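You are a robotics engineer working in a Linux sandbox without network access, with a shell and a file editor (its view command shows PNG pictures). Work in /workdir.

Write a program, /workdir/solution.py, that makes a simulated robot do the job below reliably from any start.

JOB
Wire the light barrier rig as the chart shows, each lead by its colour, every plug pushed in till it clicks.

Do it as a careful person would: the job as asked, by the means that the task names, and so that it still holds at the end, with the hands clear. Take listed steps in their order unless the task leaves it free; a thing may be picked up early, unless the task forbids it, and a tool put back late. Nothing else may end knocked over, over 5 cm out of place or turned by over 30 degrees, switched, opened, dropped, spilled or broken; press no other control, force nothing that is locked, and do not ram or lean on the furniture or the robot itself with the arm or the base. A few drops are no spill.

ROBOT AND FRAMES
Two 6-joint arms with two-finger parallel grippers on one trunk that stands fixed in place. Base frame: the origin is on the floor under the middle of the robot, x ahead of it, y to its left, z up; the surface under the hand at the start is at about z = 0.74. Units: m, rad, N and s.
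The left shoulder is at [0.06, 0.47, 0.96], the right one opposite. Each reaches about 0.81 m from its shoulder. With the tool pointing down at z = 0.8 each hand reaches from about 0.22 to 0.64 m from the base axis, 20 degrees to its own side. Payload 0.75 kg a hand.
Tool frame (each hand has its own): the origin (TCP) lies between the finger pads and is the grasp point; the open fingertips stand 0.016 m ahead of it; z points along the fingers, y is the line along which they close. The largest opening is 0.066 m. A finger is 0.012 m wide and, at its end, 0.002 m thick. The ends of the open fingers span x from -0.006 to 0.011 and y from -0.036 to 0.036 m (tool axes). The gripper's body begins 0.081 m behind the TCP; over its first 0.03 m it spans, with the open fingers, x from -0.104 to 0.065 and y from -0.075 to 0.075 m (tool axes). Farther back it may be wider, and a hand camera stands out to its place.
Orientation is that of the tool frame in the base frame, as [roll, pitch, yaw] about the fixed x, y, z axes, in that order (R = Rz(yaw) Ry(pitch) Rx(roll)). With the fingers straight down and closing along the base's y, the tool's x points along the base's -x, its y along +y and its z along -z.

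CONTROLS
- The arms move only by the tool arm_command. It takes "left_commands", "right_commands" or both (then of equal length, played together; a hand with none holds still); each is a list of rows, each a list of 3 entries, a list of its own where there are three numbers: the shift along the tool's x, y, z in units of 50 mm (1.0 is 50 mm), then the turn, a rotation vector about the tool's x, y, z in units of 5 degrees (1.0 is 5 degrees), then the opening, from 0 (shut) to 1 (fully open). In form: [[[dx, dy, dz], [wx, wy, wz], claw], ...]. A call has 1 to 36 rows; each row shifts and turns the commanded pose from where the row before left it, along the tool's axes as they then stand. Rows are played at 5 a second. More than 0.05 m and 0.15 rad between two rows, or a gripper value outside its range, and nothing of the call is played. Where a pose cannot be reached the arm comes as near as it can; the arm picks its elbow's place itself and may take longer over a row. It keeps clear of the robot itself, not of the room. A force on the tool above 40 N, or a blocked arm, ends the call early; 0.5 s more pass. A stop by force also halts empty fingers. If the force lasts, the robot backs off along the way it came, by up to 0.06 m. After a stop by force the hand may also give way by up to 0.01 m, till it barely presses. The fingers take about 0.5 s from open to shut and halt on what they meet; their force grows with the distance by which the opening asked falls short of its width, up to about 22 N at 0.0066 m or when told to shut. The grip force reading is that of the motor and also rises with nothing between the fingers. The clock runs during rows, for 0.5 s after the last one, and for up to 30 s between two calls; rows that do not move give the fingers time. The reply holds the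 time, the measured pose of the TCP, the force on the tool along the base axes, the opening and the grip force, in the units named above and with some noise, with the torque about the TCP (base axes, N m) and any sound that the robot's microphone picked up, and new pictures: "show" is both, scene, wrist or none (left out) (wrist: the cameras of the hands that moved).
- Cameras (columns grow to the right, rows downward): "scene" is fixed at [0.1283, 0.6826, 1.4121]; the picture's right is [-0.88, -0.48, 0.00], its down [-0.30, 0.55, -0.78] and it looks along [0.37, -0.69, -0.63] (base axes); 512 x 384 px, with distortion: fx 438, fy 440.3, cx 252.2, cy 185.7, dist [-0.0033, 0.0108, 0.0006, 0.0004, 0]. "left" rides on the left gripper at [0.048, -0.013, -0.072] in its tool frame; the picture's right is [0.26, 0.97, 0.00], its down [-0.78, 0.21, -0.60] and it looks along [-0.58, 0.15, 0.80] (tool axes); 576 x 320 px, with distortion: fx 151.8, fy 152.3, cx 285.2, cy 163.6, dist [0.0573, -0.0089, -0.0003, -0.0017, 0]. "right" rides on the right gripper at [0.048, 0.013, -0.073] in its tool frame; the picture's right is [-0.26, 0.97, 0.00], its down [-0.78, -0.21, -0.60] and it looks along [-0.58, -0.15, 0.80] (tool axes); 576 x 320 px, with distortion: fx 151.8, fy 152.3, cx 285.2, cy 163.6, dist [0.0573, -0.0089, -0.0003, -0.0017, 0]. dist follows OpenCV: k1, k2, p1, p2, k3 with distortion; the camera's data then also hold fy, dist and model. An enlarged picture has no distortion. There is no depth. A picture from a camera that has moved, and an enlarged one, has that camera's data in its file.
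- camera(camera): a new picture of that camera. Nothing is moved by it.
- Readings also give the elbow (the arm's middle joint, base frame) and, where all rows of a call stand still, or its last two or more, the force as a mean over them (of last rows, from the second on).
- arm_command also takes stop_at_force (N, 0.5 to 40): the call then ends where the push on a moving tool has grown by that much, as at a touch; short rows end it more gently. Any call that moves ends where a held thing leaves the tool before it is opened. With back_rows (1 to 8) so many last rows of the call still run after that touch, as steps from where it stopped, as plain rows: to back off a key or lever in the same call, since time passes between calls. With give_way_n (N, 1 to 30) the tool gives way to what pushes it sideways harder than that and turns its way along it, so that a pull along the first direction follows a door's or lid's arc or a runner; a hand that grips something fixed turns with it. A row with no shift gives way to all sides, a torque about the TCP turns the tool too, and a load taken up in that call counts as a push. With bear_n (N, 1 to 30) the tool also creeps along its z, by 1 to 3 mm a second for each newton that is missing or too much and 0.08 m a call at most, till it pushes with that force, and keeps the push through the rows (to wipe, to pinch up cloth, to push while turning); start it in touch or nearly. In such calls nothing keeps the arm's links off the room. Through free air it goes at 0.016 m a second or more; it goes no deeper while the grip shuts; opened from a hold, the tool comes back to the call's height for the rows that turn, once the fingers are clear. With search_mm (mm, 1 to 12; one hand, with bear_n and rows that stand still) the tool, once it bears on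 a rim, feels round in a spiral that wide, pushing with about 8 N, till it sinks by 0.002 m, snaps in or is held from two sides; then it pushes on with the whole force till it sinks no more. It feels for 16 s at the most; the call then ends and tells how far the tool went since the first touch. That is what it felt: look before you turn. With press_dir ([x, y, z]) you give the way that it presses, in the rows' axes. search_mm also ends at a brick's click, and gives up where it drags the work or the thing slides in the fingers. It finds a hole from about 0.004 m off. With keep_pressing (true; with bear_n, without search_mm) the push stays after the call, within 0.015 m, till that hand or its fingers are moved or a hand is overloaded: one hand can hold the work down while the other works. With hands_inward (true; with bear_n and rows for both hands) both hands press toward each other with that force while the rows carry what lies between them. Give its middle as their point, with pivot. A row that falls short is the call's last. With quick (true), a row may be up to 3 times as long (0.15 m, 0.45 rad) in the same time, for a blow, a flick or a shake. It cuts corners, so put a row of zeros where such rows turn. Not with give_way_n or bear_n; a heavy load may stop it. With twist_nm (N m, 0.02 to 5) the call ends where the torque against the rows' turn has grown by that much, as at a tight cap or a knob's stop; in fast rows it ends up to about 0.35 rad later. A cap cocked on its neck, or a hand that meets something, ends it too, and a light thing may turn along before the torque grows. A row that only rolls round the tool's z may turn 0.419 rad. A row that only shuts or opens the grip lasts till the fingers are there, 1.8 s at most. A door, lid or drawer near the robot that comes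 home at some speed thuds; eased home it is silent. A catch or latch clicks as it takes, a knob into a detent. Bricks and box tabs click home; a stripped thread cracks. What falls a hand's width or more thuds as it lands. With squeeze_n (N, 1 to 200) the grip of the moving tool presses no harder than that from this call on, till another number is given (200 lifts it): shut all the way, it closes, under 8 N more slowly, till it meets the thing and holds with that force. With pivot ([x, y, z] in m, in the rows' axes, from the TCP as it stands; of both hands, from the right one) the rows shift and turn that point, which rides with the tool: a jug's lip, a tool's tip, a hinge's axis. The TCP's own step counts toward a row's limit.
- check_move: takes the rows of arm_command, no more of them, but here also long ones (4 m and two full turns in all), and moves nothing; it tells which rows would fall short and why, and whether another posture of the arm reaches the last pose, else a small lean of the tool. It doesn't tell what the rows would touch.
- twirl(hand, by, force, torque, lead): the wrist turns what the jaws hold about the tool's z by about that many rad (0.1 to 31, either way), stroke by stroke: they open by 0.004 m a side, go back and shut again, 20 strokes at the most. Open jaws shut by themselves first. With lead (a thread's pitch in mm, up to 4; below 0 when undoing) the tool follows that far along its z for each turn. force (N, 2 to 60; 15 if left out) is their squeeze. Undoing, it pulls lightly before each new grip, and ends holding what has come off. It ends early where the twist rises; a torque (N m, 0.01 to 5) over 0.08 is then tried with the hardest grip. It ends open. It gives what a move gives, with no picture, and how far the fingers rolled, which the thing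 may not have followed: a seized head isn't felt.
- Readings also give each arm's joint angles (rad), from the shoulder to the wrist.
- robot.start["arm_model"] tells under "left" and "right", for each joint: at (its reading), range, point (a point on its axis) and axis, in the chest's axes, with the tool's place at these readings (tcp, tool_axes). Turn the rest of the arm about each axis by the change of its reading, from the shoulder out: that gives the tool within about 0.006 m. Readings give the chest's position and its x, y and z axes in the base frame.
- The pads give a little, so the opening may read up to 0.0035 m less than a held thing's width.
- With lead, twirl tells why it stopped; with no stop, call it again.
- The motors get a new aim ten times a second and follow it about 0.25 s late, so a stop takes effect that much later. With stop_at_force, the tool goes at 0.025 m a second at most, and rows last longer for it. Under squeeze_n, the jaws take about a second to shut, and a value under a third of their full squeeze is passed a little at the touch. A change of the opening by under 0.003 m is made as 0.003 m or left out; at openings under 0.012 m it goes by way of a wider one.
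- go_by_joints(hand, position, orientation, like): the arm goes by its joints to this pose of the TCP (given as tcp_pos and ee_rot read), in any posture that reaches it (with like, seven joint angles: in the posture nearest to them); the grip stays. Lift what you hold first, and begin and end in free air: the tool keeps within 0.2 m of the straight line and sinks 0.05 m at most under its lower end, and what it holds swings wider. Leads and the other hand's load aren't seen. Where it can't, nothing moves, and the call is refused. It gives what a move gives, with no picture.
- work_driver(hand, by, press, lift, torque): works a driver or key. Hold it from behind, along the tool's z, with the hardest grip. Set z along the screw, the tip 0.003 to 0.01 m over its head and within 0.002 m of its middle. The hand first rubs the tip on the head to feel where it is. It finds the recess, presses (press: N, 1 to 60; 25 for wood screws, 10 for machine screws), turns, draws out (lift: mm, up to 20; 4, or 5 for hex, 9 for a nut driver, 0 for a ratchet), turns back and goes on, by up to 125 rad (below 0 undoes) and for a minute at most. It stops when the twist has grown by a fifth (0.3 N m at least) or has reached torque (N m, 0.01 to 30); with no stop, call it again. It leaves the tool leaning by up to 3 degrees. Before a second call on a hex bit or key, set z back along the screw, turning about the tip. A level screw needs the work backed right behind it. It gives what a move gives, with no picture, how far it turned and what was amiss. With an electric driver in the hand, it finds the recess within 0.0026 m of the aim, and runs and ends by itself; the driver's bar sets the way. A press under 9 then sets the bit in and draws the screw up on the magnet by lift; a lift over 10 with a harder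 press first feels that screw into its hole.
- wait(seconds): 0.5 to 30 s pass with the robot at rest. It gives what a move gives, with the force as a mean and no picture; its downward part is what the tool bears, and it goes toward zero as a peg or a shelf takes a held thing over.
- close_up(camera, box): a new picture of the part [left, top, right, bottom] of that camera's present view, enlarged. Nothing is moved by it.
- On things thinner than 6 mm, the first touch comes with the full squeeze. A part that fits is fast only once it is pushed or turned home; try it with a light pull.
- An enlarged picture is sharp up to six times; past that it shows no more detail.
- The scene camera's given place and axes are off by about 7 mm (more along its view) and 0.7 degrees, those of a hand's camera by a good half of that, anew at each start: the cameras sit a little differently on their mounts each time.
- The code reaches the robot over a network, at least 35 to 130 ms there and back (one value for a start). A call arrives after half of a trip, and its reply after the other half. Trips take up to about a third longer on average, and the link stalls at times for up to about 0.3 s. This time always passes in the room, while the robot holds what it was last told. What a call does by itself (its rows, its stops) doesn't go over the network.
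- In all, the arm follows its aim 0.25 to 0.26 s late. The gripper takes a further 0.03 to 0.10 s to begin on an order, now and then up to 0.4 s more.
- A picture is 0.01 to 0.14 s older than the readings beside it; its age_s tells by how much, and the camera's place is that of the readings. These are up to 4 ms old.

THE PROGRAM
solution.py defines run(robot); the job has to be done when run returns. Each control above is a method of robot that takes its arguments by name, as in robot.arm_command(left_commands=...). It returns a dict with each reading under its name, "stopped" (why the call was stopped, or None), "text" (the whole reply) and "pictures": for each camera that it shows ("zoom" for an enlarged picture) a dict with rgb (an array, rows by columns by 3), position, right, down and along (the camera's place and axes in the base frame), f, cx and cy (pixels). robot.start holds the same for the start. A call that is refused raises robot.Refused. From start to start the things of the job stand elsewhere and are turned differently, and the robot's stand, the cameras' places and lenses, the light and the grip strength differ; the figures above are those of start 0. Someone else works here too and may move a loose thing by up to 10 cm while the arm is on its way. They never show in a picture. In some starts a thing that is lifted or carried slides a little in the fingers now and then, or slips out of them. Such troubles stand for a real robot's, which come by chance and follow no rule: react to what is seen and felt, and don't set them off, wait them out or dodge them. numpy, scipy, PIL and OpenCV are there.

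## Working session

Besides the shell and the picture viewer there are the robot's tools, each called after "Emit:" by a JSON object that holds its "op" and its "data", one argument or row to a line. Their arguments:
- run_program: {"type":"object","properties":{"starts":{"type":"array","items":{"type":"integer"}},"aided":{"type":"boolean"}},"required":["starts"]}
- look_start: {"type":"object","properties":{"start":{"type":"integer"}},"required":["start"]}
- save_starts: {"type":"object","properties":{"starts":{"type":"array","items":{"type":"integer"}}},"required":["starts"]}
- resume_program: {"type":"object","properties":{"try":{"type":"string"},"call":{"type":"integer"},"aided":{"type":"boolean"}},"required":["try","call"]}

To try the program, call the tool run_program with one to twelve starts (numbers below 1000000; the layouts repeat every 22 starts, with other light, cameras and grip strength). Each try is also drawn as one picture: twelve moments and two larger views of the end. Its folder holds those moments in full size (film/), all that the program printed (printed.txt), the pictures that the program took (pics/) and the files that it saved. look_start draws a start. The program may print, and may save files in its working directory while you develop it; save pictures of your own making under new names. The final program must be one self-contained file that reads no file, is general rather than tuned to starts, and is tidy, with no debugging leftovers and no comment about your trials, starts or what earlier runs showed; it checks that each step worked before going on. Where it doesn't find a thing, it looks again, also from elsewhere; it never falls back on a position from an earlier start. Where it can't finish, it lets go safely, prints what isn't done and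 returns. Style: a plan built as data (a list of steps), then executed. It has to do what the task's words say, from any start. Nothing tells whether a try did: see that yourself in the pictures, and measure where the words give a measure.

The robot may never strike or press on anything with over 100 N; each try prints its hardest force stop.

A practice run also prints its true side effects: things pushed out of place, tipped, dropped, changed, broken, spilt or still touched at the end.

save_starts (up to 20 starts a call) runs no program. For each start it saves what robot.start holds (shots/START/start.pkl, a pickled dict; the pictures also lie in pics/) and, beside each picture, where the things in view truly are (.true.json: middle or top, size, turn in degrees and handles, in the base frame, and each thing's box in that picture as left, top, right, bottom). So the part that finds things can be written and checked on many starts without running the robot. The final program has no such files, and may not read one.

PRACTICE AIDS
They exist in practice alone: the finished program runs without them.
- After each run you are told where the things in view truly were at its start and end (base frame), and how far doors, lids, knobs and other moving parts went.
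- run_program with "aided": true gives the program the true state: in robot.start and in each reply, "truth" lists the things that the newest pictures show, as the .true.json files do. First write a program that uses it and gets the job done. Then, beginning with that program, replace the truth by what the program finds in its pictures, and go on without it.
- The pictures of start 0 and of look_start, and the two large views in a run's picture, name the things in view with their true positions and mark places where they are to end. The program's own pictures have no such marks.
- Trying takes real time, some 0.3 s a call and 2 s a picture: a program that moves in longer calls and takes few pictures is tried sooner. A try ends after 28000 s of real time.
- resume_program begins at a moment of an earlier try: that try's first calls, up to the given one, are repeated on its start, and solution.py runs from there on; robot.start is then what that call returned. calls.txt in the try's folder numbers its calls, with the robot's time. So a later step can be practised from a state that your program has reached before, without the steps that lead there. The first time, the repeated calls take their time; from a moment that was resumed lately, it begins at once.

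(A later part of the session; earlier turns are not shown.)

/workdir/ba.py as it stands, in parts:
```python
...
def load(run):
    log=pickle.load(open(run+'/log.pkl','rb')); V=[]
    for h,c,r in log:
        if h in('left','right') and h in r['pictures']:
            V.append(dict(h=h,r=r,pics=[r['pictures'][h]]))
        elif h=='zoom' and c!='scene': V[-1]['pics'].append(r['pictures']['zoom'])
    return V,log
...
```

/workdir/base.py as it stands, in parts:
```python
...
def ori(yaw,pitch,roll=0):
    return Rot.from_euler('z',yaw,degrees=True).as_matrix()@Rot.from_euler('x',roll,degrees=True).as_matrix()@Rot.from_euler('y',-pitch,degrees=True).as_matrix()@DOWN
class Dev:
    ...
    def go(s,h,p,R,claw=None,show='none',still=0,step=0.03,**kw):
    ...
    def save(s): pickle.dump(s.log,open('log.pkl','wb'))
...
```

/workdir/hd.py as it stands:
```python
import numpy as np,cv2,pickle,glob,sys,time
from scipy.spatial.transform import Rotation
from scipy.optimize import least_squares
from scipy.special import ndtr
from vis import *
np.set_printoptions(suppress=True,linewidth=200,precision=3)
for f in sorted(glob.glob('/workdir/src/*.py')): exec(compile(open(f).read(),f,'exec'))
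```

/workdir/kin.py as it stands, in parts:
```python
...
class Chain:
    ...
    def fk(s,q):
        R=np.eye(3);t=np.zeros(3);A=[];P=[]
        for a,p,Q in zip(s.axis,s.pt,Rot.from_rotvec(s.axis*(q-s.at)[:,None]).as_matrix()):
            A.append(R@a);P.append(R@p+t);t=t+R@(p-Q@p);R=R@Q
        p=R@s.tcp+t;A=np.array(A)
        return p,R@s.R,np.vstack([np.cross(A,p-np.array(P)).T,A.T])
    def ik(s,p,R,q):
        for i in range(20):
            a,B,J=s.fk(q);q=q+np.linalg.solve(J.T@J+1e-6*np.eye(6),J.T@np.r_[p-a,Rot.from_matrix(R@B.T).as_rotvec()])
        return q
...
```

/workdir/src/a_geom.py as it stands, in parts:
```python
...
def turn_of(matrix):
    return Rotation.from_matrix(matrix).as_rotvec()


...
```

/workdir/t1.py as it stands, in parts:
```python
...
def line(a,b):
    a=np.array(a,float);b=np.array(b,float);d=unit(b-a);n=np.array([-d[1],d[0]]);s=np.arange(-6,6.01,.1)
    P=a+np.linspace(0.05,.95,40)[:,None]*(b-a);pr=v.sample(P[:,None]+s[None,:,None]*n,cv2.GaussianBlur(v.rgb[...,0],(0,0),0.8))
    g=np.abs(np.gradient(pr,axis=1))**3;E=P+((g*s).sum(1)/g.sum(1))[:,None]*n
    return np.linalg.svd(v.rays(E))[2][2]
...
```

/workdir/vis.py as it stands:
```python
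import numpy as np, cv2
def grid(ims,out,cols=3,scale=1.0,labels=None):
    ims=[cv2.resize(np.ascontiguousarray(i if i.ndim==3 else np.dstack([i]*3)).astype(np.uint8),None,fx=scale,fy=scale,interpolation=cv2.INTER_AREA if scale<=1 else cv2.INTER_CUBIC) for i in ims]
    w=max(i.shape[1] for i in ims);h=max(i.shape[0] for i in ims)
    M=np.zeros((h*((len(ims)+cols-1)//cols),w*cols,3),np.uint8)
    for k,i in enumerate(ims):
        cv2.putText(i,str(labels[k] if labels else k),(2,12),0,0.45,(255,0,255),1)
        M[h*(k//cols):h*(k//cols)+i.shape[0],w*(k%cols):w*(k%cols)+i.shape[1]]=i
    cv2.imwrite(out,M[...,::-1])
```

View /workdir/v/a.png

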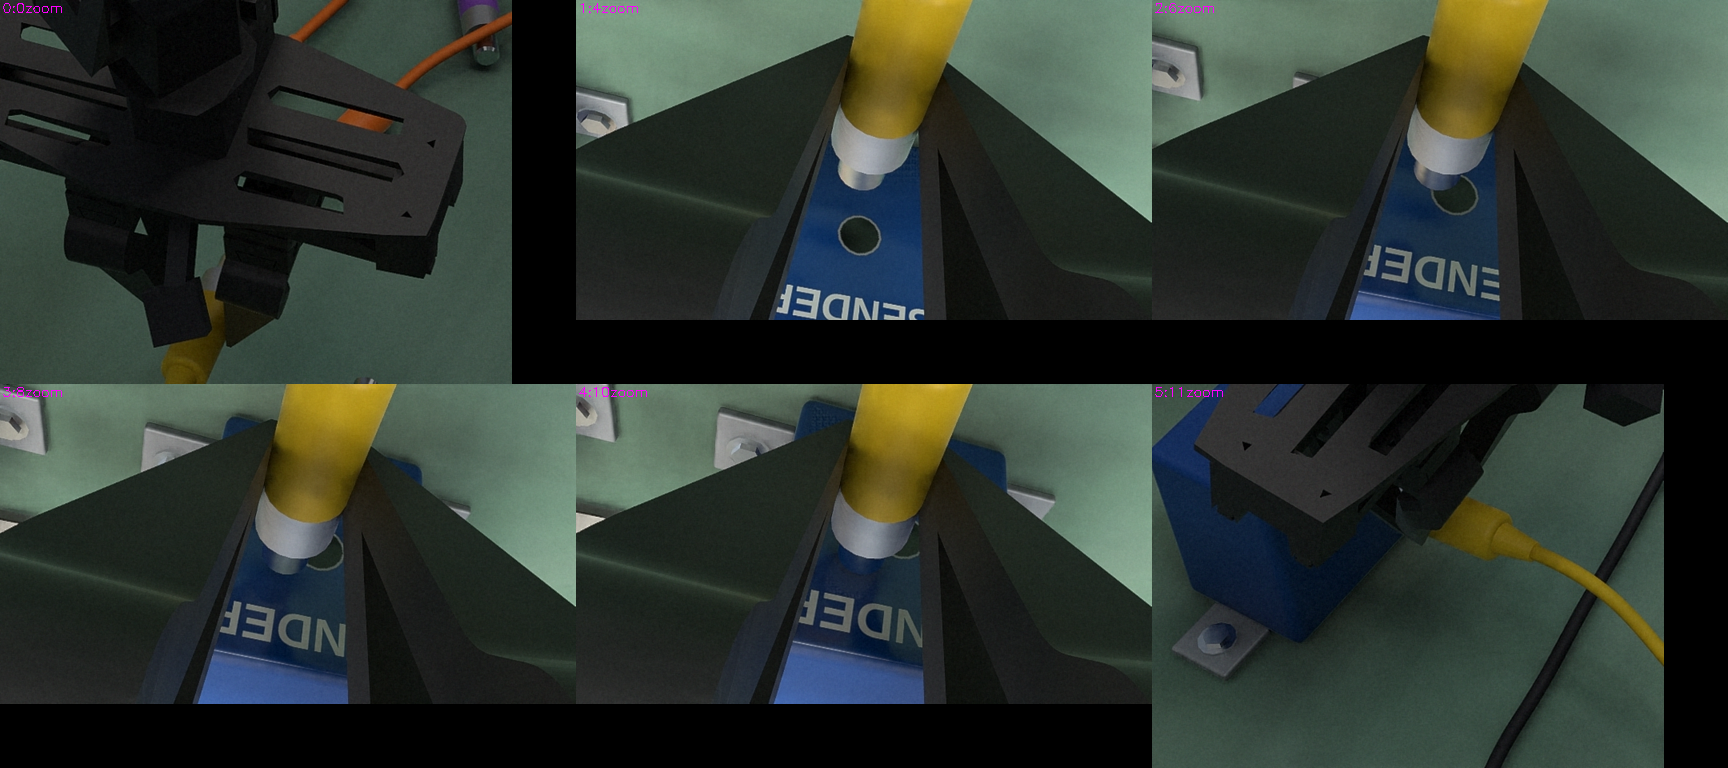

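```bash
cd /workdir; cat > t7.py <<'E'
from hd import *
from kin import Chain
D=[]
for f in sorted(glob.glob('runs/0*/log.pkl')):
    log=pickle.load(open(f,'rb'));s=f.split('start')[1].split('/')[0];st=pickle.load(open(f'shots/{s}/start.pkl','rb'))
    if log[0][2]['clock']>0: continue
    C={h:Chain(st,h) for h in('left','right')};last={};bad=set()
    for h,c,r in log:
        if h not in C: continue
        if r['stopped']: bad.add(h)
        if h in bad: continue
        q=np.array(r[h+'_joint angles'])[C[h].k];Rm=Rotation.from_euler('xyz',r[h+'_ee_rot']).as_matrix()
        q=C[h].ik(np.array(r[h+'_tcp_pos']),Rm,q);p,R,J=C[h].fk(q);qc=C[h].ik(*c,q)
        tau=J.T@np.r_[r[h+'_contact_force'],r[h+'_moment']]
        if h in last and abs(qc-q).max()<.06: D.append(np.r_[int(s),h=='left',qc-q,q-last[h],-tau,q])
        last[h]=q
D=np.array(D);print(D.shape)
ims=[]
for j in range(6):
    im=np.full((400,400,3),255,np.uint8);cv2.line(im,(200,0),(200,400),(0,0,0));cv2.line(im,(0,200),(400,200),(0,0,0))
    for d in D:
        cv2.circle(im,(int(200+d[2+j]*5000),int(200-d[14+j]*(40 if j<3 else 100))),2,(255,0,0) if d[8+j]>0.003 else (0,0,255) if d[8+j]<-.003 else (0,160,0),-1)
    ims.append(im);print(j,np.polyfit(D[:,2+j],D[:,14+j],1),1/np.polyfit(D[:,14+j],D[:,2+j],1)[0])
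grid(ims,'v/a.png',3)
E
python t7.py; python -c "
import pickle
l=pickle.load(open('/workdir/runs/007_start0/log.pkl','rb'));print(l[15][2]['text']);print(pickle.load(open('/workdir/shots/0/start.pkl','rb'))['arm_model'])"
```

```text
clock: 32.3
left_tcp_pos: [0.5421, 0.3256, 0.7814]
left_ee_rot: [-3.129, 0.248, -3.096]
left_contact_force: [-22.8, 5.7, 6.0]
left_moment: [-0.1, -0.3, 0.0]
left_opening: 0.0142
left_grasp_force: 22.1
left_joint angles: [0.321, 0.634, 0.0, 1.63, -0.129, 0.646, 0.459]
left_elbow: [0.2742, 0.3989, 1.1669]
right_tcp_pos: [0.2998, -0.2995, 0.9993]
right_ee_rot: [3.136, -0.002, 3.142]
right_contact_force: [1.1, 0.6, 0.8]
right_moment: [-0.01, 0.18, 0.01]
right_opening: 0.066
right_grasp_force: 0.0
right_joint angles: [0.614, -0.192, 0.0, 1.986, 0.005, 1.346, 0.613]
right_elbow: [0.061, -0.4689, 1.266]
left joints allow a turn about the tool's z of: [3.491, -2.618]
chest position: [-0.0002, -0.0, 0.9601]
chest axes: [[1.0, 0.0, 0.0003], [0.0, 1.0, 0.0], [-0.0003, 0.0, 1.0]]
stops so far: 1, the hardest at 40 N
{'left': {'at': [1.04318, 0.15516, 0.0, 1.26205, 0.0, 1.74079, 1.03847], 'range': [[-3.05433, 3.05433], [-1.81514, 1.22173], [0.0, 0.0], [0.03491, 3.10669], [-3.05433, 3.05433], [-1.8326, 2.19911], [-3.05433, 3.05433]], 'point': [[0.06, 0.47, -0.0481], [0.06, 0.47, 0.0], [0.06, 0.47, 0.0], [0.1129, 0.3791, 0.2872], [0.2124, 0.2084, 0.3178], [0.2622, 0.123, 0.3331], [0.2613, 0.1244, 0.2284]], 'axis': [[0.0, 0.0, -1.0], [0.864, 0.5034, 0.0], [0.0, 0.0, 0.0], [0.864, 0.5034, 0.0], [-0.4975, 0.8539, -0.1531], [0.864, 0.5034, 0.0001], [0.0081, -0.0141, 0.9999]], 'slides': [False, False, False, False, False, False, False], 'tcp': [0.2606, 0.1258, 0.1334], 'tool_axes': [[-1.0, 0.0039, 0.0074], [0.004, 0.9999, 0.014], [-0.0073, 0.0141, -0.9999]]},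 'right': {'at': [0.9238, 0.36739, 0.0, 1.24983, 0.00087, 1.5399, 0.91857], 'range': [[-3.05433, 3.05433], [-1.81514, 1.22173], [0.0, 0.0], [0.03491, 3.10669], [-3.05433, 3.05433], [-1.8326, 2.19911], [-3.05433, 3.05433]], 'point': [[0.06, -0.47, -0.048], [0.06, -0.47, 0.0], [0.06, -0.47, 0.0], [0.1585, -0.3397, 0.2586], [0.2789, -0.1803, 0.2493], [0.3391, -0.1006, 0.2447], [0.3381, -0.1018, 0.1399]], 'axis': [[0.0, 0.0, 1.0], [-0.7979, 0.6028, 0.0], [0.0, 0.0, 0.0], [-0.7979, 0.6028, 0.0], [0.6022, 0.797, -0.0464], [-0.7978, 0.6029, 0.0008], [-0.01, -0.0119, -0.9999]], 'slides': [False, False, False, False, False, False, False], 'tcp': [0.3372, -0.103, 0.0449], 'tool_axes': [[-0.9999, -0.0042, 0.0093], [-0.0044, 0.9999, -0.0118], [-0.0092, -0.0119, -0.9999]]}}Traceback (most recent call last):
  File "/workdir/t7.py", line 6, in <module>
    if log[0][2]['clock']>0: continue
       ~~~~~~^^^
KeyError: 2
```

View /workdir/v/a.png

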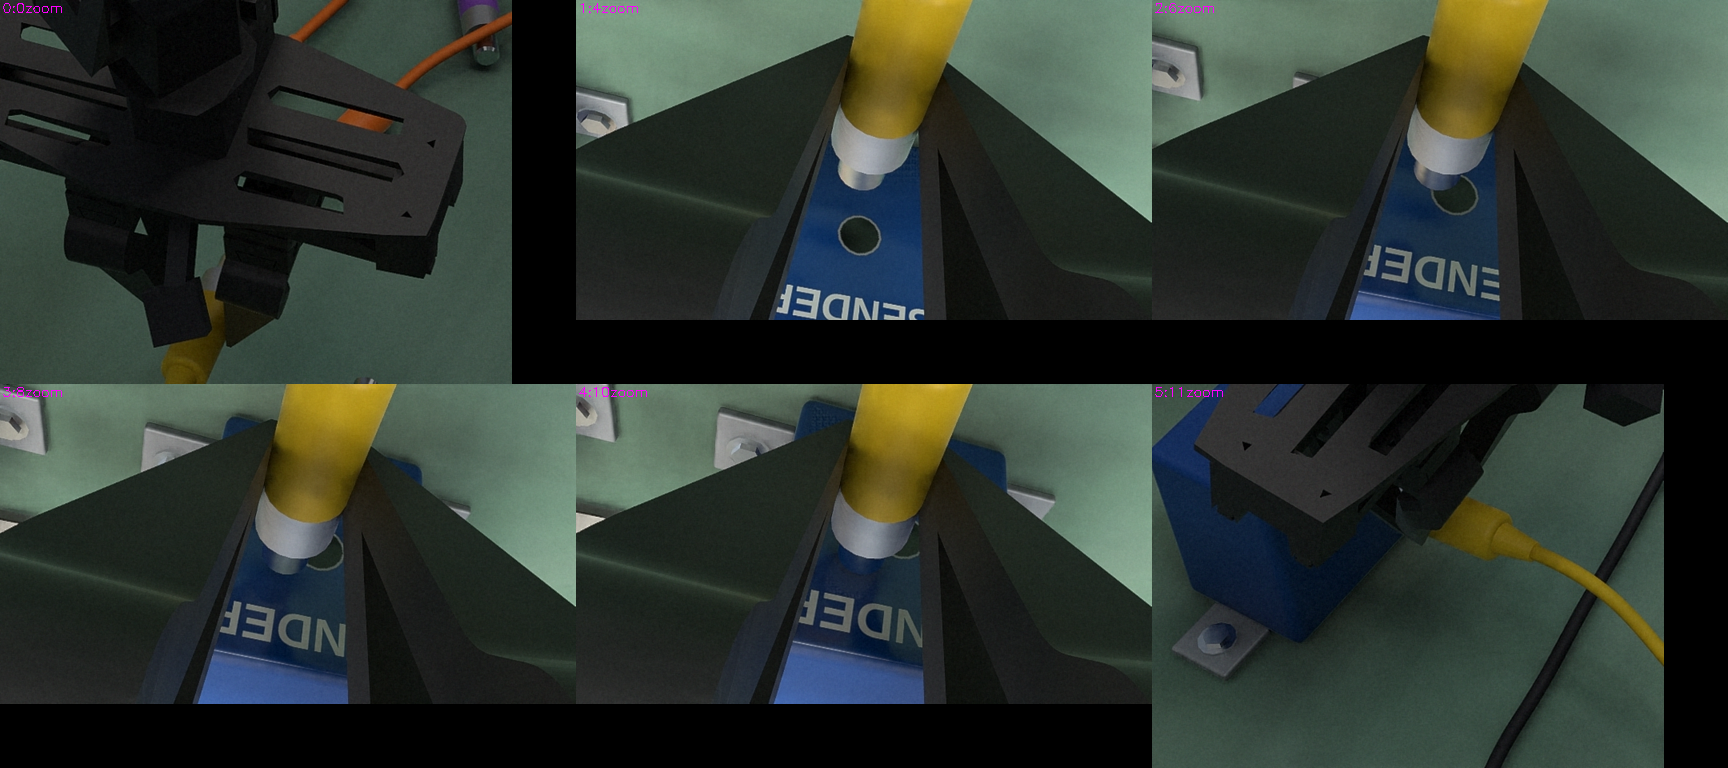

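```bash
cd /workdir; (cat base.py; sed -n '/^class Chain/,/^if __name__/p' kin.py | head -n -1; cat <<'E'
import sys
def run(robot):
    sys.stdout=open('out.txt','w',buffering=1)
    d=Dev(robot)
    d.go('right',[0.3,-0.42,1.05],ori(15,0))
    for h,s in (('left',1),('right',-1)):
        C=Chain(robot.start,h)
        p=np.array([0.45,0.15*s,0.86]);R=ori(0,15)
        r=d.go(h,p,R,1.0,still=3)
        q=C.ik(p,R,np.array(r[h+'_joint angles'])[C.k])
        for a in list(np.r_[.05,.06,.07,.07,.066,.062,.058,.054,.05,.046,.042,.038,.034,.03,0,-.05,-.05,-.046,-.042,-.038,-.034,-.03,-.026,-.022,-.018,-.014,0]):
            pp,RR,_=C.fk(q+a*np.array([1,1,-1,1,1,1]));d.go(h,pp,RR,still=2)
        if h=='left': d.go(h,[0.3,0.42,1.05],ori(-15,0))
    d.save()
E
) > solution.py
```

```text
(no output)
```

Emit:
{"op": "run_program", "data": {
  "starts": [0,1,4],
  "aided": true
}}

```text
start 0: the program ran to its end; ended at 77 s after 58 calls; force stops 0; side effects: none; picture: runs/011_start0/film.png
truly, at the start (base frame, m): yellow lead middle [0.324, 0.308, 0.743]; yellow plug middle [0.316, 0.149, 0.747], turned 178.0 degrees; yellow plug middle [0.362, 0.153, 0.747], turned 16.0 degrees; orange lead middle [0.36, -0.143, 0.748]; orange plug middle [0.373, 0.012, 0.747], turned 164.0 degrees; orange plug middle [0.418, 0.004, 0.747], turned -7.0 degrees; black lead middle [0.468, 0.329, 0.743]; black plug middle [0.477, 0.169, 0.747], turned 180.0 degrees; black plug middle [0.522, 0.179, 0.747], turned -176.0 degrees; purple lead middle [0.415, -0.232, 0.743]; purple plug middle [0.32, -0.104, 0.747], turned -158.0 degrees; purple plug middle [0.36, -0.082, 0.747], turned 36.0 degrees
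truly, at the end (base frame, m): yellow lead middle [0.324, 0.308, 0.743]; yellow plug middle [0.316, 0.149, 0.747], turned 178.0 degrees; yellow plug middle [0.362, 0.153, 0.747], turned 16.0 degrees; orange lead middle [0.36, -0.143, 0.748]; orange plug middle [0.373, 0.012, 0.747], turned 164.0 degrees; orange plug middle [0.418, 0.004, 0.747], turned -7.0 degrees; black lead middle [0.468, 0.329, 0.743]; black plug middle [0.477, 0.169, 0.747], turned 180.0 degrees; black plug middle [0.522, 0.179, 0.747], turned -176.0 degrees; purple lead middle [0.415, -0.232, 0.743]; purple plug middle [0.32, -0.104, 0.747], turned -158.0 degrees; purple plug middle [0.36, -0.082, 0.747], turned 36.0 degrees; wiring chart middle [0.739, 0.058, 0.873], turned -88.0 degrees

start 1: the program ran to its end; ended at 76 s after 58 calls; force stops 0; side effects: none; picture: runs/011_start1/film.png
truly, at the start (base frame, m): yellow lead middle [0.246, 0.323, 0.743]; yellow plug middle [0.284, 0.167, 0.747], turned -163.0 degrees; yellow plug middle [0.327, 0.185, 0.747], turned 32.0 degrees; orange lead middle [0.357, -0.259, 0.744]; orange plug middle [0.425, -0.113, 0.748], turned 164.0 degrees; orange plug middle [0.452, -0.135, 0.748], turned -35.0 degrees; black lead middle [0.431, 0.205, 0.743]; black plug middle [0.437, 0.045, 0.747], turned 179.0 degrees; black plug middle [0.482, 0.053, 0.747], turned -178.0 degrees; purple lead middle [0.363, -0.114, 0.743]; purple plug middle [0.274, 0.019, 0.747], turned -160.0 degrees; purple plug middle [0.316, 0.039, 0.747], turned -155.0 degrees; wiring chart middle [0.743, -0.01, 0.873], turned -79.0 degrees
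truly, at the end (base frame, m): yellow lead middle [0.246, 0.323, 0.743]; yellow plug middle [0.284, 0.167, 0.747], turned -163.0 degrees; yellow plug middle [0.327, 0.185, 0.747], turned 32.0 degrees; orange lead middle [0.357, -0.259, 0.744]; orange plug middle [0.425, -0.113, 0.748], turned 164.0 degrees; orange plug middle [0.452, -0.135, 0.748], turned -35.0 degrees; black lead middle [0.431, 0.205, 0.743]; black plug middle [0.437, 0.045, 0.747], turned 179.0 degrees; black plug middle [0.482, 0.053, 0.747], turned -178.0 degrees; purple lead middle [0.363, -0.114, 0.743]; purple plug middle [0.274, 0.019, 0.747], turned -160.0 degrees; purple plug middle [0.316, 0.039, 0.747], turned -155.0 degrees; wiring chart middle [0.743, -0.01, 0.873], turned -79.0 degrees

start 4: the program ran to its end; ended at 76 s after 58 calls; force stops 0; side effects: none; picture: runs/011_start4/film.png
truly, at the start (base frame, m): yellow lead middle [0.235, 0.14, 0.743]; yellow plug middle [0.258, -0.018, 0.747], turned -167.0 degrees; yellow plug middle [0.302, -0.005, 0.747], turned -174.0 degrees; orange lead middle [0.363, -0.254, 0.743]; orange plug middle [0.384, -0.093, 0.747], turned 146.0 degrees; orange plug middle [0.424, -0.116, 0.747], turned -26.0 degrees; black lead middle [0.365, 0.153, 0.743]; black plug middle [0.385, -0.006, 0.747], turned -176.0 degrees; black plug middle [0.429, 0.006, 0.747], turned -172.0 degrees; purple lead middle [0.307, -0.447, 0.743]; purple plug middle [0.275, -0.291, 0.747], turned 174.0 degrees; purple plug middle [0.321, -0.288, 0.747], turned 10.0 degrees; wiring chart middle [0.723, -0.13, 0.873], turned -88.0 degrees
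truly, at the end (base frame, m): yellow lead middle [0.235, 0.14, 0.743]; yellow plug middle [0.258, -0.018, 0.747], turned -167.0 degrees; yellow plug middle [0.302, -0.005, 0.747], turned -174.0 degrees; orange lead middle [0.363, -0.254, 0.743]; orange plug middle [0.384, -0.093, 0.747], turned 146.0 degrees; orange plug middle [0.424, -0.116, 0.747], turned -26.0 degrees; black lead middle [0.365, 0.153, 0.743]; black plug middle [0.385, -0.006, 0.747], turned -176.0 degrees; black plug middle [0.429, 0.006, 0.747], turned -172.0 degrees; purple lead middle [0.307, -0.447, 0.743]; purple plug middle [0.275, -0.291, 0.747], turned 174.0 degrees; purple plug middle [0.321, -0.288, 0.747], turned 10.0 degrees; wiring chart middle [0.723, -0.13, 0.873], turned -88.0 degrees
```

```bash
cd /workdir; cat > t7.py <<'E'
from hd import *
from kin import Chain
for f in sorted(glob.glob('runs/011*/log.pkl')):
  for H in ('left','right'):
    D=[]
    log=pickle.load(open(f,'rb'));st=log[0][2]
    C=Chain(st,H);last=None
    for h,c,r in log:
        if h!=H: continue
        q=np.array(r[h+'_joint angles'])[C.k];Rm=Rotation.from_euler('xyz',r[h+'_ee_rot']).as_matrix()
        q=C.ik(np.array(r[h+'_tcp_pos']),Rm,q);p,R,J=C.fk(q);qc=C.ik(*c,q)
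        tau=J.T@np.r_[r[h+'_contact_force'],r[h+'_moment']]
        if last is not None: D.append(np.r_[(qc-q)*1e3,(q-last)*1e3,-tau])
        last=q
    D=np.array(D)
    np.set_printoptions(precision=1)
    if 'start0' in f and H=='left':
        for d in D: print(' '.join('%5.1f'%x for x in d[:6]),'|',' '.join('%5.1f'%x for x in d[6:12]),'|',' '.join('%5.2f'%x for x in d[12:]))
    print(f,H,'lag',np.percentile(D[:,:6],[15,85],axis=0).T.ravel(),'K',np.array([np.polyfit(D[:,j],D[:,12+j],1)[0]*1e3 for j in range(6)]))
E
python t7.py
```

```text
  0.5   3.7  -3.1  -5.7   0.4   3.9 |  51.6  53.7 -51.7  42.2  42.7  53.4 |  0.30 -0.26 -3.11  0.01 -1.98  0.08
  3.3   6.4  -7.8  -6.9   6.9   5.0 |   7.2   7.3  -5.2  11.2   3.5   8.9 |  0.51 -0.16 -2.68  0.09 -1.75  0.05
 -1.4   6.5  -6.3  -3.5   2.4   0.4 |  14.7   9.9 -11.5   6.6  14.5  14.6 |  0.21 -0.70 -3.78 -0.12 -2.28  0.02
 -1.6   6.7  -6.7  -4.1   3.4   0.6 |   0.2  -0.2   0.4   0.7  -1.0  -0.2 |  0.24 -0.43 -3.31 -0.03 -2.06  0.02
 -2.8   2.8  -2.3  -7.1  -0.7   0.8 |  -2.8  -0.1  -0.4  -1.0   0.1  -4.2 | -0.30 -0.65 -2.43 -0.33 -1.41 -0.04
 -0.2  -1.7   2.6  -9.3  -5.5   0.3 |  -6.6   0.5  -0.9  -1.8   0.7  -3.5 | -0.05 -1.26 -3.92 -0.33 -2.11 -0.07
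 -2.4  -4.9   4.9  -5.1  -1.0  -1.7 |  -1.8  -0.8   1.6  -8.3  -8.5  -2.0 | -0.23  0.99  2.58 -0.07  1.25 -0.10
 -0.8  -9.2   8.1 -11.0  -5.1   0.7 |  -5.6   0.2   0.8   1.9   0.2  -6.4 | -0.18  0.92  2.44  0.01  1.19 -0.09
 -2.6 -13.6   9.5  -4.8  -3.7  -3.3 |  -2.3   0.4   2.6 -10.2  -5.5   0.0 | -0.03  0.84  3.38  0.09  1.96 -0.05
 -1.7 -17.2  12.0  -8.8  -6.4   5.2 |  -4.8  -0.4   1.5   0.1  -1.2 -12.5 | -0.65  0.45  3.39  0.10  2.06  0.06
 -1.3 -20.3   6.2  -7.3   1.9   5.0 |  -4.5  -0.9   9.8  -5.5 -12.4  -3.8 | -0.68  0.05  4.16 -0.07  2.74 -0.04
 -2.0 -23.9   7.1 -11.6  -2.0   2.1 |  -3.3  -0.4   3.1   0.3  -0.0  -1.1 | -0.89 -0.68  4.13 -0.14  3.01 -0.06
 -2.8 -26.2  10.6  -9.6  -5.6  -4.1 |  -3.2  -1.7   0.5  -6.0  -0.4   2.2 | -0.22 -0.81  3.67 -0.02  2.91 -0.11
 -2.9 -24.6   9.3  -9.4  -7.5   3.2 |  -4.0  -5.6   5.4  -4.1  -2.1 -11.3 | -0.59 -0.78  3.01 -0.12  2.32 -0.07
  1.1 -26.9  15.9 -13.3 -10.5   5.8 | -34.0 -27.7  23.4 -26.2 -27.0 -32.6 | -0.11 -0.56  3.21  0.05  2.21 -0.07
 -0.2 -21.9   4.6 -10.1  -0.5  -3.6 | -48.6 -55.0  61.3 -53.2 -60.0 -40.6 | -0.36 -0.71  4.13  0.11  2.81 -0.08
 -0.4 -21.6   4.3 -10.1  -0.6  -3.7 |   0.1  -0.4   0.3  -0.0   0.1   0.1 | -0.56 -0.97  3.39 -0.03  2.41 -0.10
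  0.5 -17.1  -0.0  -3.8   1.3  -3.3 |   3.2  -0.4   0.4  -2.3   2.0   3.6 | -0.25 -1.43  0.70  0.02  1.17  0.03
  0.4 -12.7  -3.8  -5.1   3.1   2.4 |   4.1  -0.4  -0.2   5.3   2.3  -1.6 | -0.25 -1.79 -0.78 -0.15  0.22  0.04
 -1.4  -8.8  -5.0  -0.7   0.5   2.1 |   5.8   0.1  -2.8  -0.4   6.6   4.2 |  0.16 -2.39 -3.35 -0.18 -1.23  0.06
  2.5  -5.6  -3.5  -8.0   1.0   4.7 |   0.1   0.8  -5.5  11.3   3.5   1.5 |  0.47 -1.62 -3.42 -0.16 -1.55  0.04
  1.6  -1.0  -7.2  -5.7   5.5   9.1 |   4.9  -0.5  -0.3   1.7  -0.5  -0.4 |  0.57 -1.58 -3.13 -0.24 -1.43 -0.05
  2.2   1.9  -0.4  -4.4  -3.8   4.8 |   3.4   1.1 -10.8   2.8  13.4   8.2 |  0.62 -1.52 -4.44 -0.10 -2.31  0.07
  2.9   3.9  -2.2  -7.0  -1.9   6.1 |   3.3   1.9  -2.2   6.6   2.1   2.8 |  0.60 -0.50 -4.05 -0.06 -2.39  0.07
  4.3   5.7  -4.2 -10.6  -0.1  11.3 |   2.6   2.2  -2.0   7.6   2.2  -1.3 |  0.44 -0.37 -3.41 -0.09 -2.04  0.03
  1.9   8.6  -8.9  -6.4   5.9   8.7 |   6.5   1.1   0.7  -0.2  -2.0   6.6 |  1.09 -0.28 -3.00  0.08 -1.93 -0.01
  0.6   6.8  -7.8  -3.8   1.9   6.2 |  15.2  15.8 -15.1  11.3  18.0  16.5 |  0.14 -1.16 -4.25 -0.15 -2.29  0.08
 14.0  -4.6 -17.4 -12.8  10.1  11.4 | -565.4 -879.8 457.6 235.4 614.8 -942.1 |  0.02 -1.23 -1.14  0.11  0.58 -0.03
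runs/011_start0/log.pkl left lag [ -2.4   2.4 -21.9   6.4  -7.2   9.2 -10.6  -4.1  -5.4   3.4  -3.2   6.2] K [  60.3   -1.4  333.4   -9.5 -181.     6.2]
runs/011_start0/log.pkl right lag [ -2.2   2.1 -19.7   6.6  -5.9  11.7  -8.9  -2.9  -7.7   4.4  -2.8   5.6] K [ 135.3   -5.   349.7   -1.  -276.8    7.7]
runs/011_start1/log.pkl left lag [ -2.6   3.6 -20.2   6.3  -5.7   9.1  -7.6  -0.6  -4.9   4.2  -1.2   5.7] K [  64.    -6.7  308.9    4.1 -217.5    6. ]
runs/011_start1/log.pkl right lag [ -2.7   3.2 -19.9   7.7  -7.8   8.9  -9.   -2.9  -8.2   3.6  -1.    5.1] K [ 111.2  -27.5  427.3   -2.2 -313.    10.2]
runs/011_start4/log.pkl left lag [ -2.5   2.5 -17.6  11.1  -8.6   9.   -9.7   0.1  -5.4   4.   -2.4   5.5] K [   7.3   10.1  305.3    0.8 -202.    -2.5]
runs/011_start4/log.pkl right lag [ -1.7   1.8 -21.8   6.1  -6.5   9.2  -2.4   3.4  -7.1   2.7  -6.1   1.5] K [ 140.3   -3.4  390.     7.1 -289.2    6.6]
```

```bash
cd /workdir; cat > t7.py <<'E'
from hd import *
from kin import Chain
for f in sorted(glob.glob('runs/011*/log.pkl')):
  for H in ('left','right'):
    D=[]
    log=pickle.load(open(f,'rb'));st=log[0][2]
    C=Chain(st,H);last=None
    for h,c,r in log:
        if h!=H: continue
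        q=np.array(r[h+'_joint angles'])[C.k];Rm=Rotation.from_euler('xyz',r[h+'_ee_rot']).as_matrix()
        p,R,J=C.fk(q);qc=C.ik(*c,q)
        if last is not None: D.append(np.r_[(qc-q)*1e3,(q-last)*1e3,(r[h+'_tcp_pos']-p)*1e3,turn_of(Rm@R.T)*1e3,r[h+'_contact_force']])
        last=q
    D=np.array(D)
    np.set_printoptions(precision=1)
    if 'start0' in f and H=='left':
        for d in D: print(' '.join('%5.1f'%x for x in d[:6]),'|',' '.join('%3.0f'%x for x in d[6:12]),'|',' '.join('%4.1f'%x for x in d[12:]))
    print(f,H,'lag',np.percentile(D[:,:6],[15,85],axis=0).T.ravel())
log=pickle.load(open('runs/010_start23/log.pkl','rb'))
for i in (2,3,4,5,6,7):
    p=list(log[i][2]['pictures'].values())[0];print(p['position'],p['along'],p['right'],p.get('age_s'))
E
python t7.py
```

```text
  1.4   3.9  -1.3  -5.3  -2.0   4.7 |  50  54 -54  42  47  52 | -0.5 -0.3 -0.6 -0.8  0.1 -0.2 -7.7  8.3  1.6
  4.4   6.9  -8.3  -7.3   6.0   5.7 |   7   7  -3  12   2   9 | -0.2 -0.6 -0.1 -0.5 -0.8 -0.7 -6.3  7.6  1.6
 -1.6   7.9  -7.3  -2.3   4.0   0.7 |  16   9 -11   5  12  15 | -0.1  0.1 -0.5  0.8  2.0  1.3 -8.9  9.5  1.1
 -1.6   7.9  -7.3  -4.3   4.0   1.7 |   0   0   0   2   0  -1 |  0.0  0.1 -0.4  0.8  0.7  1.2 -8.0  8.7  1.4
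 -3.6   2.9  -3.3  -6.3  -0.0  -0.3 |  -2   1   0  -2   0  -2 |  0.3  0.1  0.2 -0.4  0.3  0.3 -6.1  5.1  0.3
 -0.6  -1.1   2.7 -10.3  -6.0   0.7 |  -7   0  -2   0   2  -5 |  0.2  0.2 -0.3  0.6 -0.5  0.3 -9.1  8.6 -0.3
 -3.6  -5.1   6.7  -6.3  -1.0  -1.3 |  -1   0   0  -8  -9  -2 |  0.2  1.0 -0.4  1.8  0.3  1.0  5.3 -6.1  0.8
 -1.6  -9.1   8.7 -10.3  -5.0   1.7 |  -6   0   2   0   0  -7 |  0.0  0.4 -0.2 -0.0  1.0  2.1  5.1 -5.7  0.7
 -2.6 -13.1   8.7  -5.3  -2.0  -2.3 |  -3   0   4  -9  -7   0 |  0.0  0.2 -0.0  1.2  0.5  1.0  8.0 -7.8 -0.5
 -1.6 -16.1  11.7  -9.3  -6.0   5.7 |  -5  -1   1   0   0 -12 | -0.1  0.1 -0.5  1.0  0.5  0.2  8.0 -9.2 -1.3
 -1.6 -20.1   6.7  -6.3   2.0   5.7 |  -4   0   9  -7 -12  -4 | -0.2  0.2 -0.3 -0.2  1.2  1.5 10.6 -11.8 -3.0
 -2.6 -24.1   6.7 -10.3  -2.0   1.7 |  -3   0   4   0   0   0 |  0.2 -0.0  0.2 -1.2  0.4  0.9 11.3 -13.0 -4.9
 -2.6 -26.1  10.7  -9.3  -6.0  -2.3 |  -4  -2   0  -5   0   0 | -0.1 -0.1 -0.1 -0.7  0.0  1.7 10.9 -10.7 -5.3
 -3.6 -25.1   9.7  -9.3  -8.0   1.7 |  -3  -5   5  -4  -2  -8 |  0.2  0.3  0.1 -0.2 -0.2 -0.7  8.8 -9.7 -4.3
  0.4 -25.1  15.7 -11.3 -11.0   3.7 | -34 -30  24 -28 -27 -32 | -0.0  0.1 -0.9 -0.0  2.1 -0.4 10.2 -9.0 -3.4
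 -1.6 -23.1   5.7  -9.3  -1.0  -4.3 | -48 -52  60 -52 -60 -42 |  0.2  0.6  0.2 -0.7  0.1  1.0 13.2 -10.8 -4.1
 -1.6 -21.1   5.7  -9.3  -1.0  -4.3 |   0  -2   0   0   0   0 | -0.1  0.7 -0.7  0.6  1.6  1.0 11.2 -9.9 -4.2
  1.4 -17.1   0.7  -5.3   1.0  -0.3 |   1   0   1   0   2   0 | -0.3 -0.1 -0.2  0.4 -0.5  1.1  4.1 -3.4 -4.5
 -0.6 -13.1  -3.3  -3.3   2.0  -0.3 |   6   0   0   2   3   4 |  0.1  0.2 -0.0 -1.1  0.5 -0.9  0.5 -0.8 -4.1
 -1.6  -9.1  -6.3  -0.3  -0.0   1.7 |   5   0  -1   1   6   2 |  0.4 -0.3  0.5 -1.6 -1.2 -0.1 -5.5  4.8 -4.0
  2.4  -5.1  -4.3  -7.3   1.0   4.7 |   0   0  -6  11   3   1 |  0.1 -0.2 -0.0 -0.7  0.2  0.4 -6.7  6.5 -2.1
  1.4  -1.1  -7.3  -3.3   5.0   6.7 |   5   0  -1   0   0   2 | -0.1 -0.3 -0.0 -1.4  1.0 -1.1 -5.8  5.9 -2.1
  1.4   0.9  -0.3  -4.3  -3.0   5.7 |   4   2 -11   5  12   5 |  0.2  0.4  0.4 -0.3 -0.0  1.9 -9.6  9.2 -1.2
  2.4   3.9  -2.3  -7.3  -3.0   5.7 |   3   1  -2   7   4   4 |  0.4  0.1  0.1 -0.5 -0.9 -0.2 -10.3  9.8  1.0
  4.4   5.9  -5.3  -8.3   1.0   9.7 |   2   2  -1   5   0   0 | -0.2 -0.3  0.1 -0.9  1.4 -0.3 -8.8  8.2  1.0
  1.4   7.9  -9.3  -4.3   5.0   8.7 |   7   2   0   0   0   5 |  0.2 -0.3  0.4 -2.8 -0.1  1.3 -6.8  8.2  1.2
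  0.4   5.9  -7.3  -3.3   2.0   6.7 |  15  16 -16  13  17  16 | -0.1  0.1  0.3 -0.6  0.1  1.0 -10.1  9.0 -0.3
 15.4  -5.2 -18.2 -14.0   9.9  12.8 | -567 -880 459 237 615 -943 |  0.1 -0.1  0.4  0.8 -1.8 -0.0  1.3 -0.3 -5.8
runs/011_start0/log.pkl left lag [ -2.6   2.3 -23.    5.9  -7.3   8.7 -10.2  -3.3  -6.    4.   -1.2   6.7]
runs/011_start0/log.pkl right lag [ -2.4   1.6 -19.3   7.6  -6.   11.8  -9.2  -3.3  -7.    3.9  -3.1   4.8]
runs/011_start1/log.pkl left lag [ -2.3   3.6 -21.3   5.7  -5.3  10.7  -8.3  -0.3  -5.9   4.   -0.    5. ]
runs/011_start1/log.pkl right lag [ -2.5   2.5 -20.4   7.6  -7.8  10.1  -8.4  -2.4  -8.3   3.6  -1.2   4.8]
runs/011_start4/log.pkl left lag [ -2.    2.  -17.7  11.3  -8.7   8.3  -9.1  -0.1  -4.3   4.6  -2.9   3. ]
runs/011_start4/log.pkl right lag [ -2.6   1.4 -20.2   6.7  -8.1   7.9  -2.1   2.8  -5.4   4.6  -5.5   0.4]
[0.3 0.2 1.1] [ 0.4  0.1 -0.9] [0.  1.  0.1] 0.048
[0.3 0.2 1.1] [ 0.4  0.1 -0.9] [0.  1.  0.1] 0.028
[0.3 0.2 1.1] [ 0.4  0.1 -0.9] [0.  1.  0.1] 0.051
[0.3 0.2 1.1] [ 0.4  0.1 -0.9] [0.  1.  0.1] 0.045
[0.3 0.2 1.1] [ 0.4  0.1 -0.9] [0.  1.  0.1] 0.039
[0.3 0.2 1.1] [ 0.4  0.1 -0.9] [0.  1.  0.1] 0.053
```

```bash
cd /workdir; (cat base.py; sed -n '/^class Chain/,/^if __name__/p' kin.py | head -n -1; cat <<'E'
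import sys
def run(robot):
    sys.stdout=open('out.txt','w',buffering=1)
    d=Dev(robot)
    d.go('right',[0.3,-0.42,1.05],ori(15,0))
    h='left'
    p=np.array([0.42,0.15,0.80]);R=ori(0,15)
    r=d.go(h,p,R,1.0,still=1)
    p=p+[.02,0,0];d.go(h,p,R,still=1)
    for s,n in (([.5,0,0],10),([0,-.3,0],8),([0,.3,0],14),([3,0,0],2),([0,0,-.3],8),([0,0,1],16),([2,0,0],10)):
        for i in range(n):
            p=p+np.array(s)*1e-3;d.go(h,p,R,still=0)
    d.save()
E
) > solution.py
```

```text
(no output)
```

Emit:
{"op": "run_program", "data": {
  "starts": [0],
  "aided": true
}}

```text
start 0: the program ran to its end; ended at 60 s after 71 calls; force stops 0; side effects: none; picture: runs/012_start0/film.png
truly, at the start (base frame, m): yellow lead middle [0.324, 0.308, 0.743]; yellow plug middle [0.316, 0.149, 0.747], turned 178.0 degrees; yellow plug middle [0.362, 0.153, 0.747], turned 16.0 degrees; orange lead middle [0.36, -0.143, 0.748]; orange plug middle [0.373, 0.012, 0.747], turned 164.0 degrees; orange plug middle [0.418, 0.004, 0.747], turned -7.0 degrees; black lead middle [0.468, 0.329, 0.743]; black plug middle [0.477, 0.169, 0.747], turned 180.0 degrees; black plug middle [0.522, 0.179, 0.747], turned -176.0 degrees; purple lead middle [0.415, -0.232, 0.743]; purple plug middle [0.32, -0.104, 0.747], turned -158.0 degrees; purple plug middle [0.36, -0.082, 0.747], turned 36.0 degrees
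truly, at the end (base frame, m): yellow lead middle [0.324, 0.308, 0.743]; yellow plug middle [0.316, 0.149, 0.747], turned 178.0 degrees; yellow plug middle [0.362, 0.153, 0.747], turned 16.0 degrees; orange lead middle [0.36, -0.143, 0.748]; orange plug middle [0.373, 0.012, 0.747], turned 164.0 degrees; orange plug middle [0.418, 0.004, 0.747], turned -7.0 degrees; black lead middle [0.468, 0.329, 0.743]; black plug middle [0.477, 0.169, 0.747], turned 180.0 degrees; black plug middle [0.522, 0.179, 0.747], turned -176.0 degrees; purple lead middle [0.415, -0.232, 0.743]; purple plug middle [0.32, -0.104, 0.747], turned -158.0 degrees; purple plug middle [0.36, -0.082, 0.747], turned 36.0 degrees; wiring chart middle [0.739, 0.058, 0.873], turned -88.0 degrees
```

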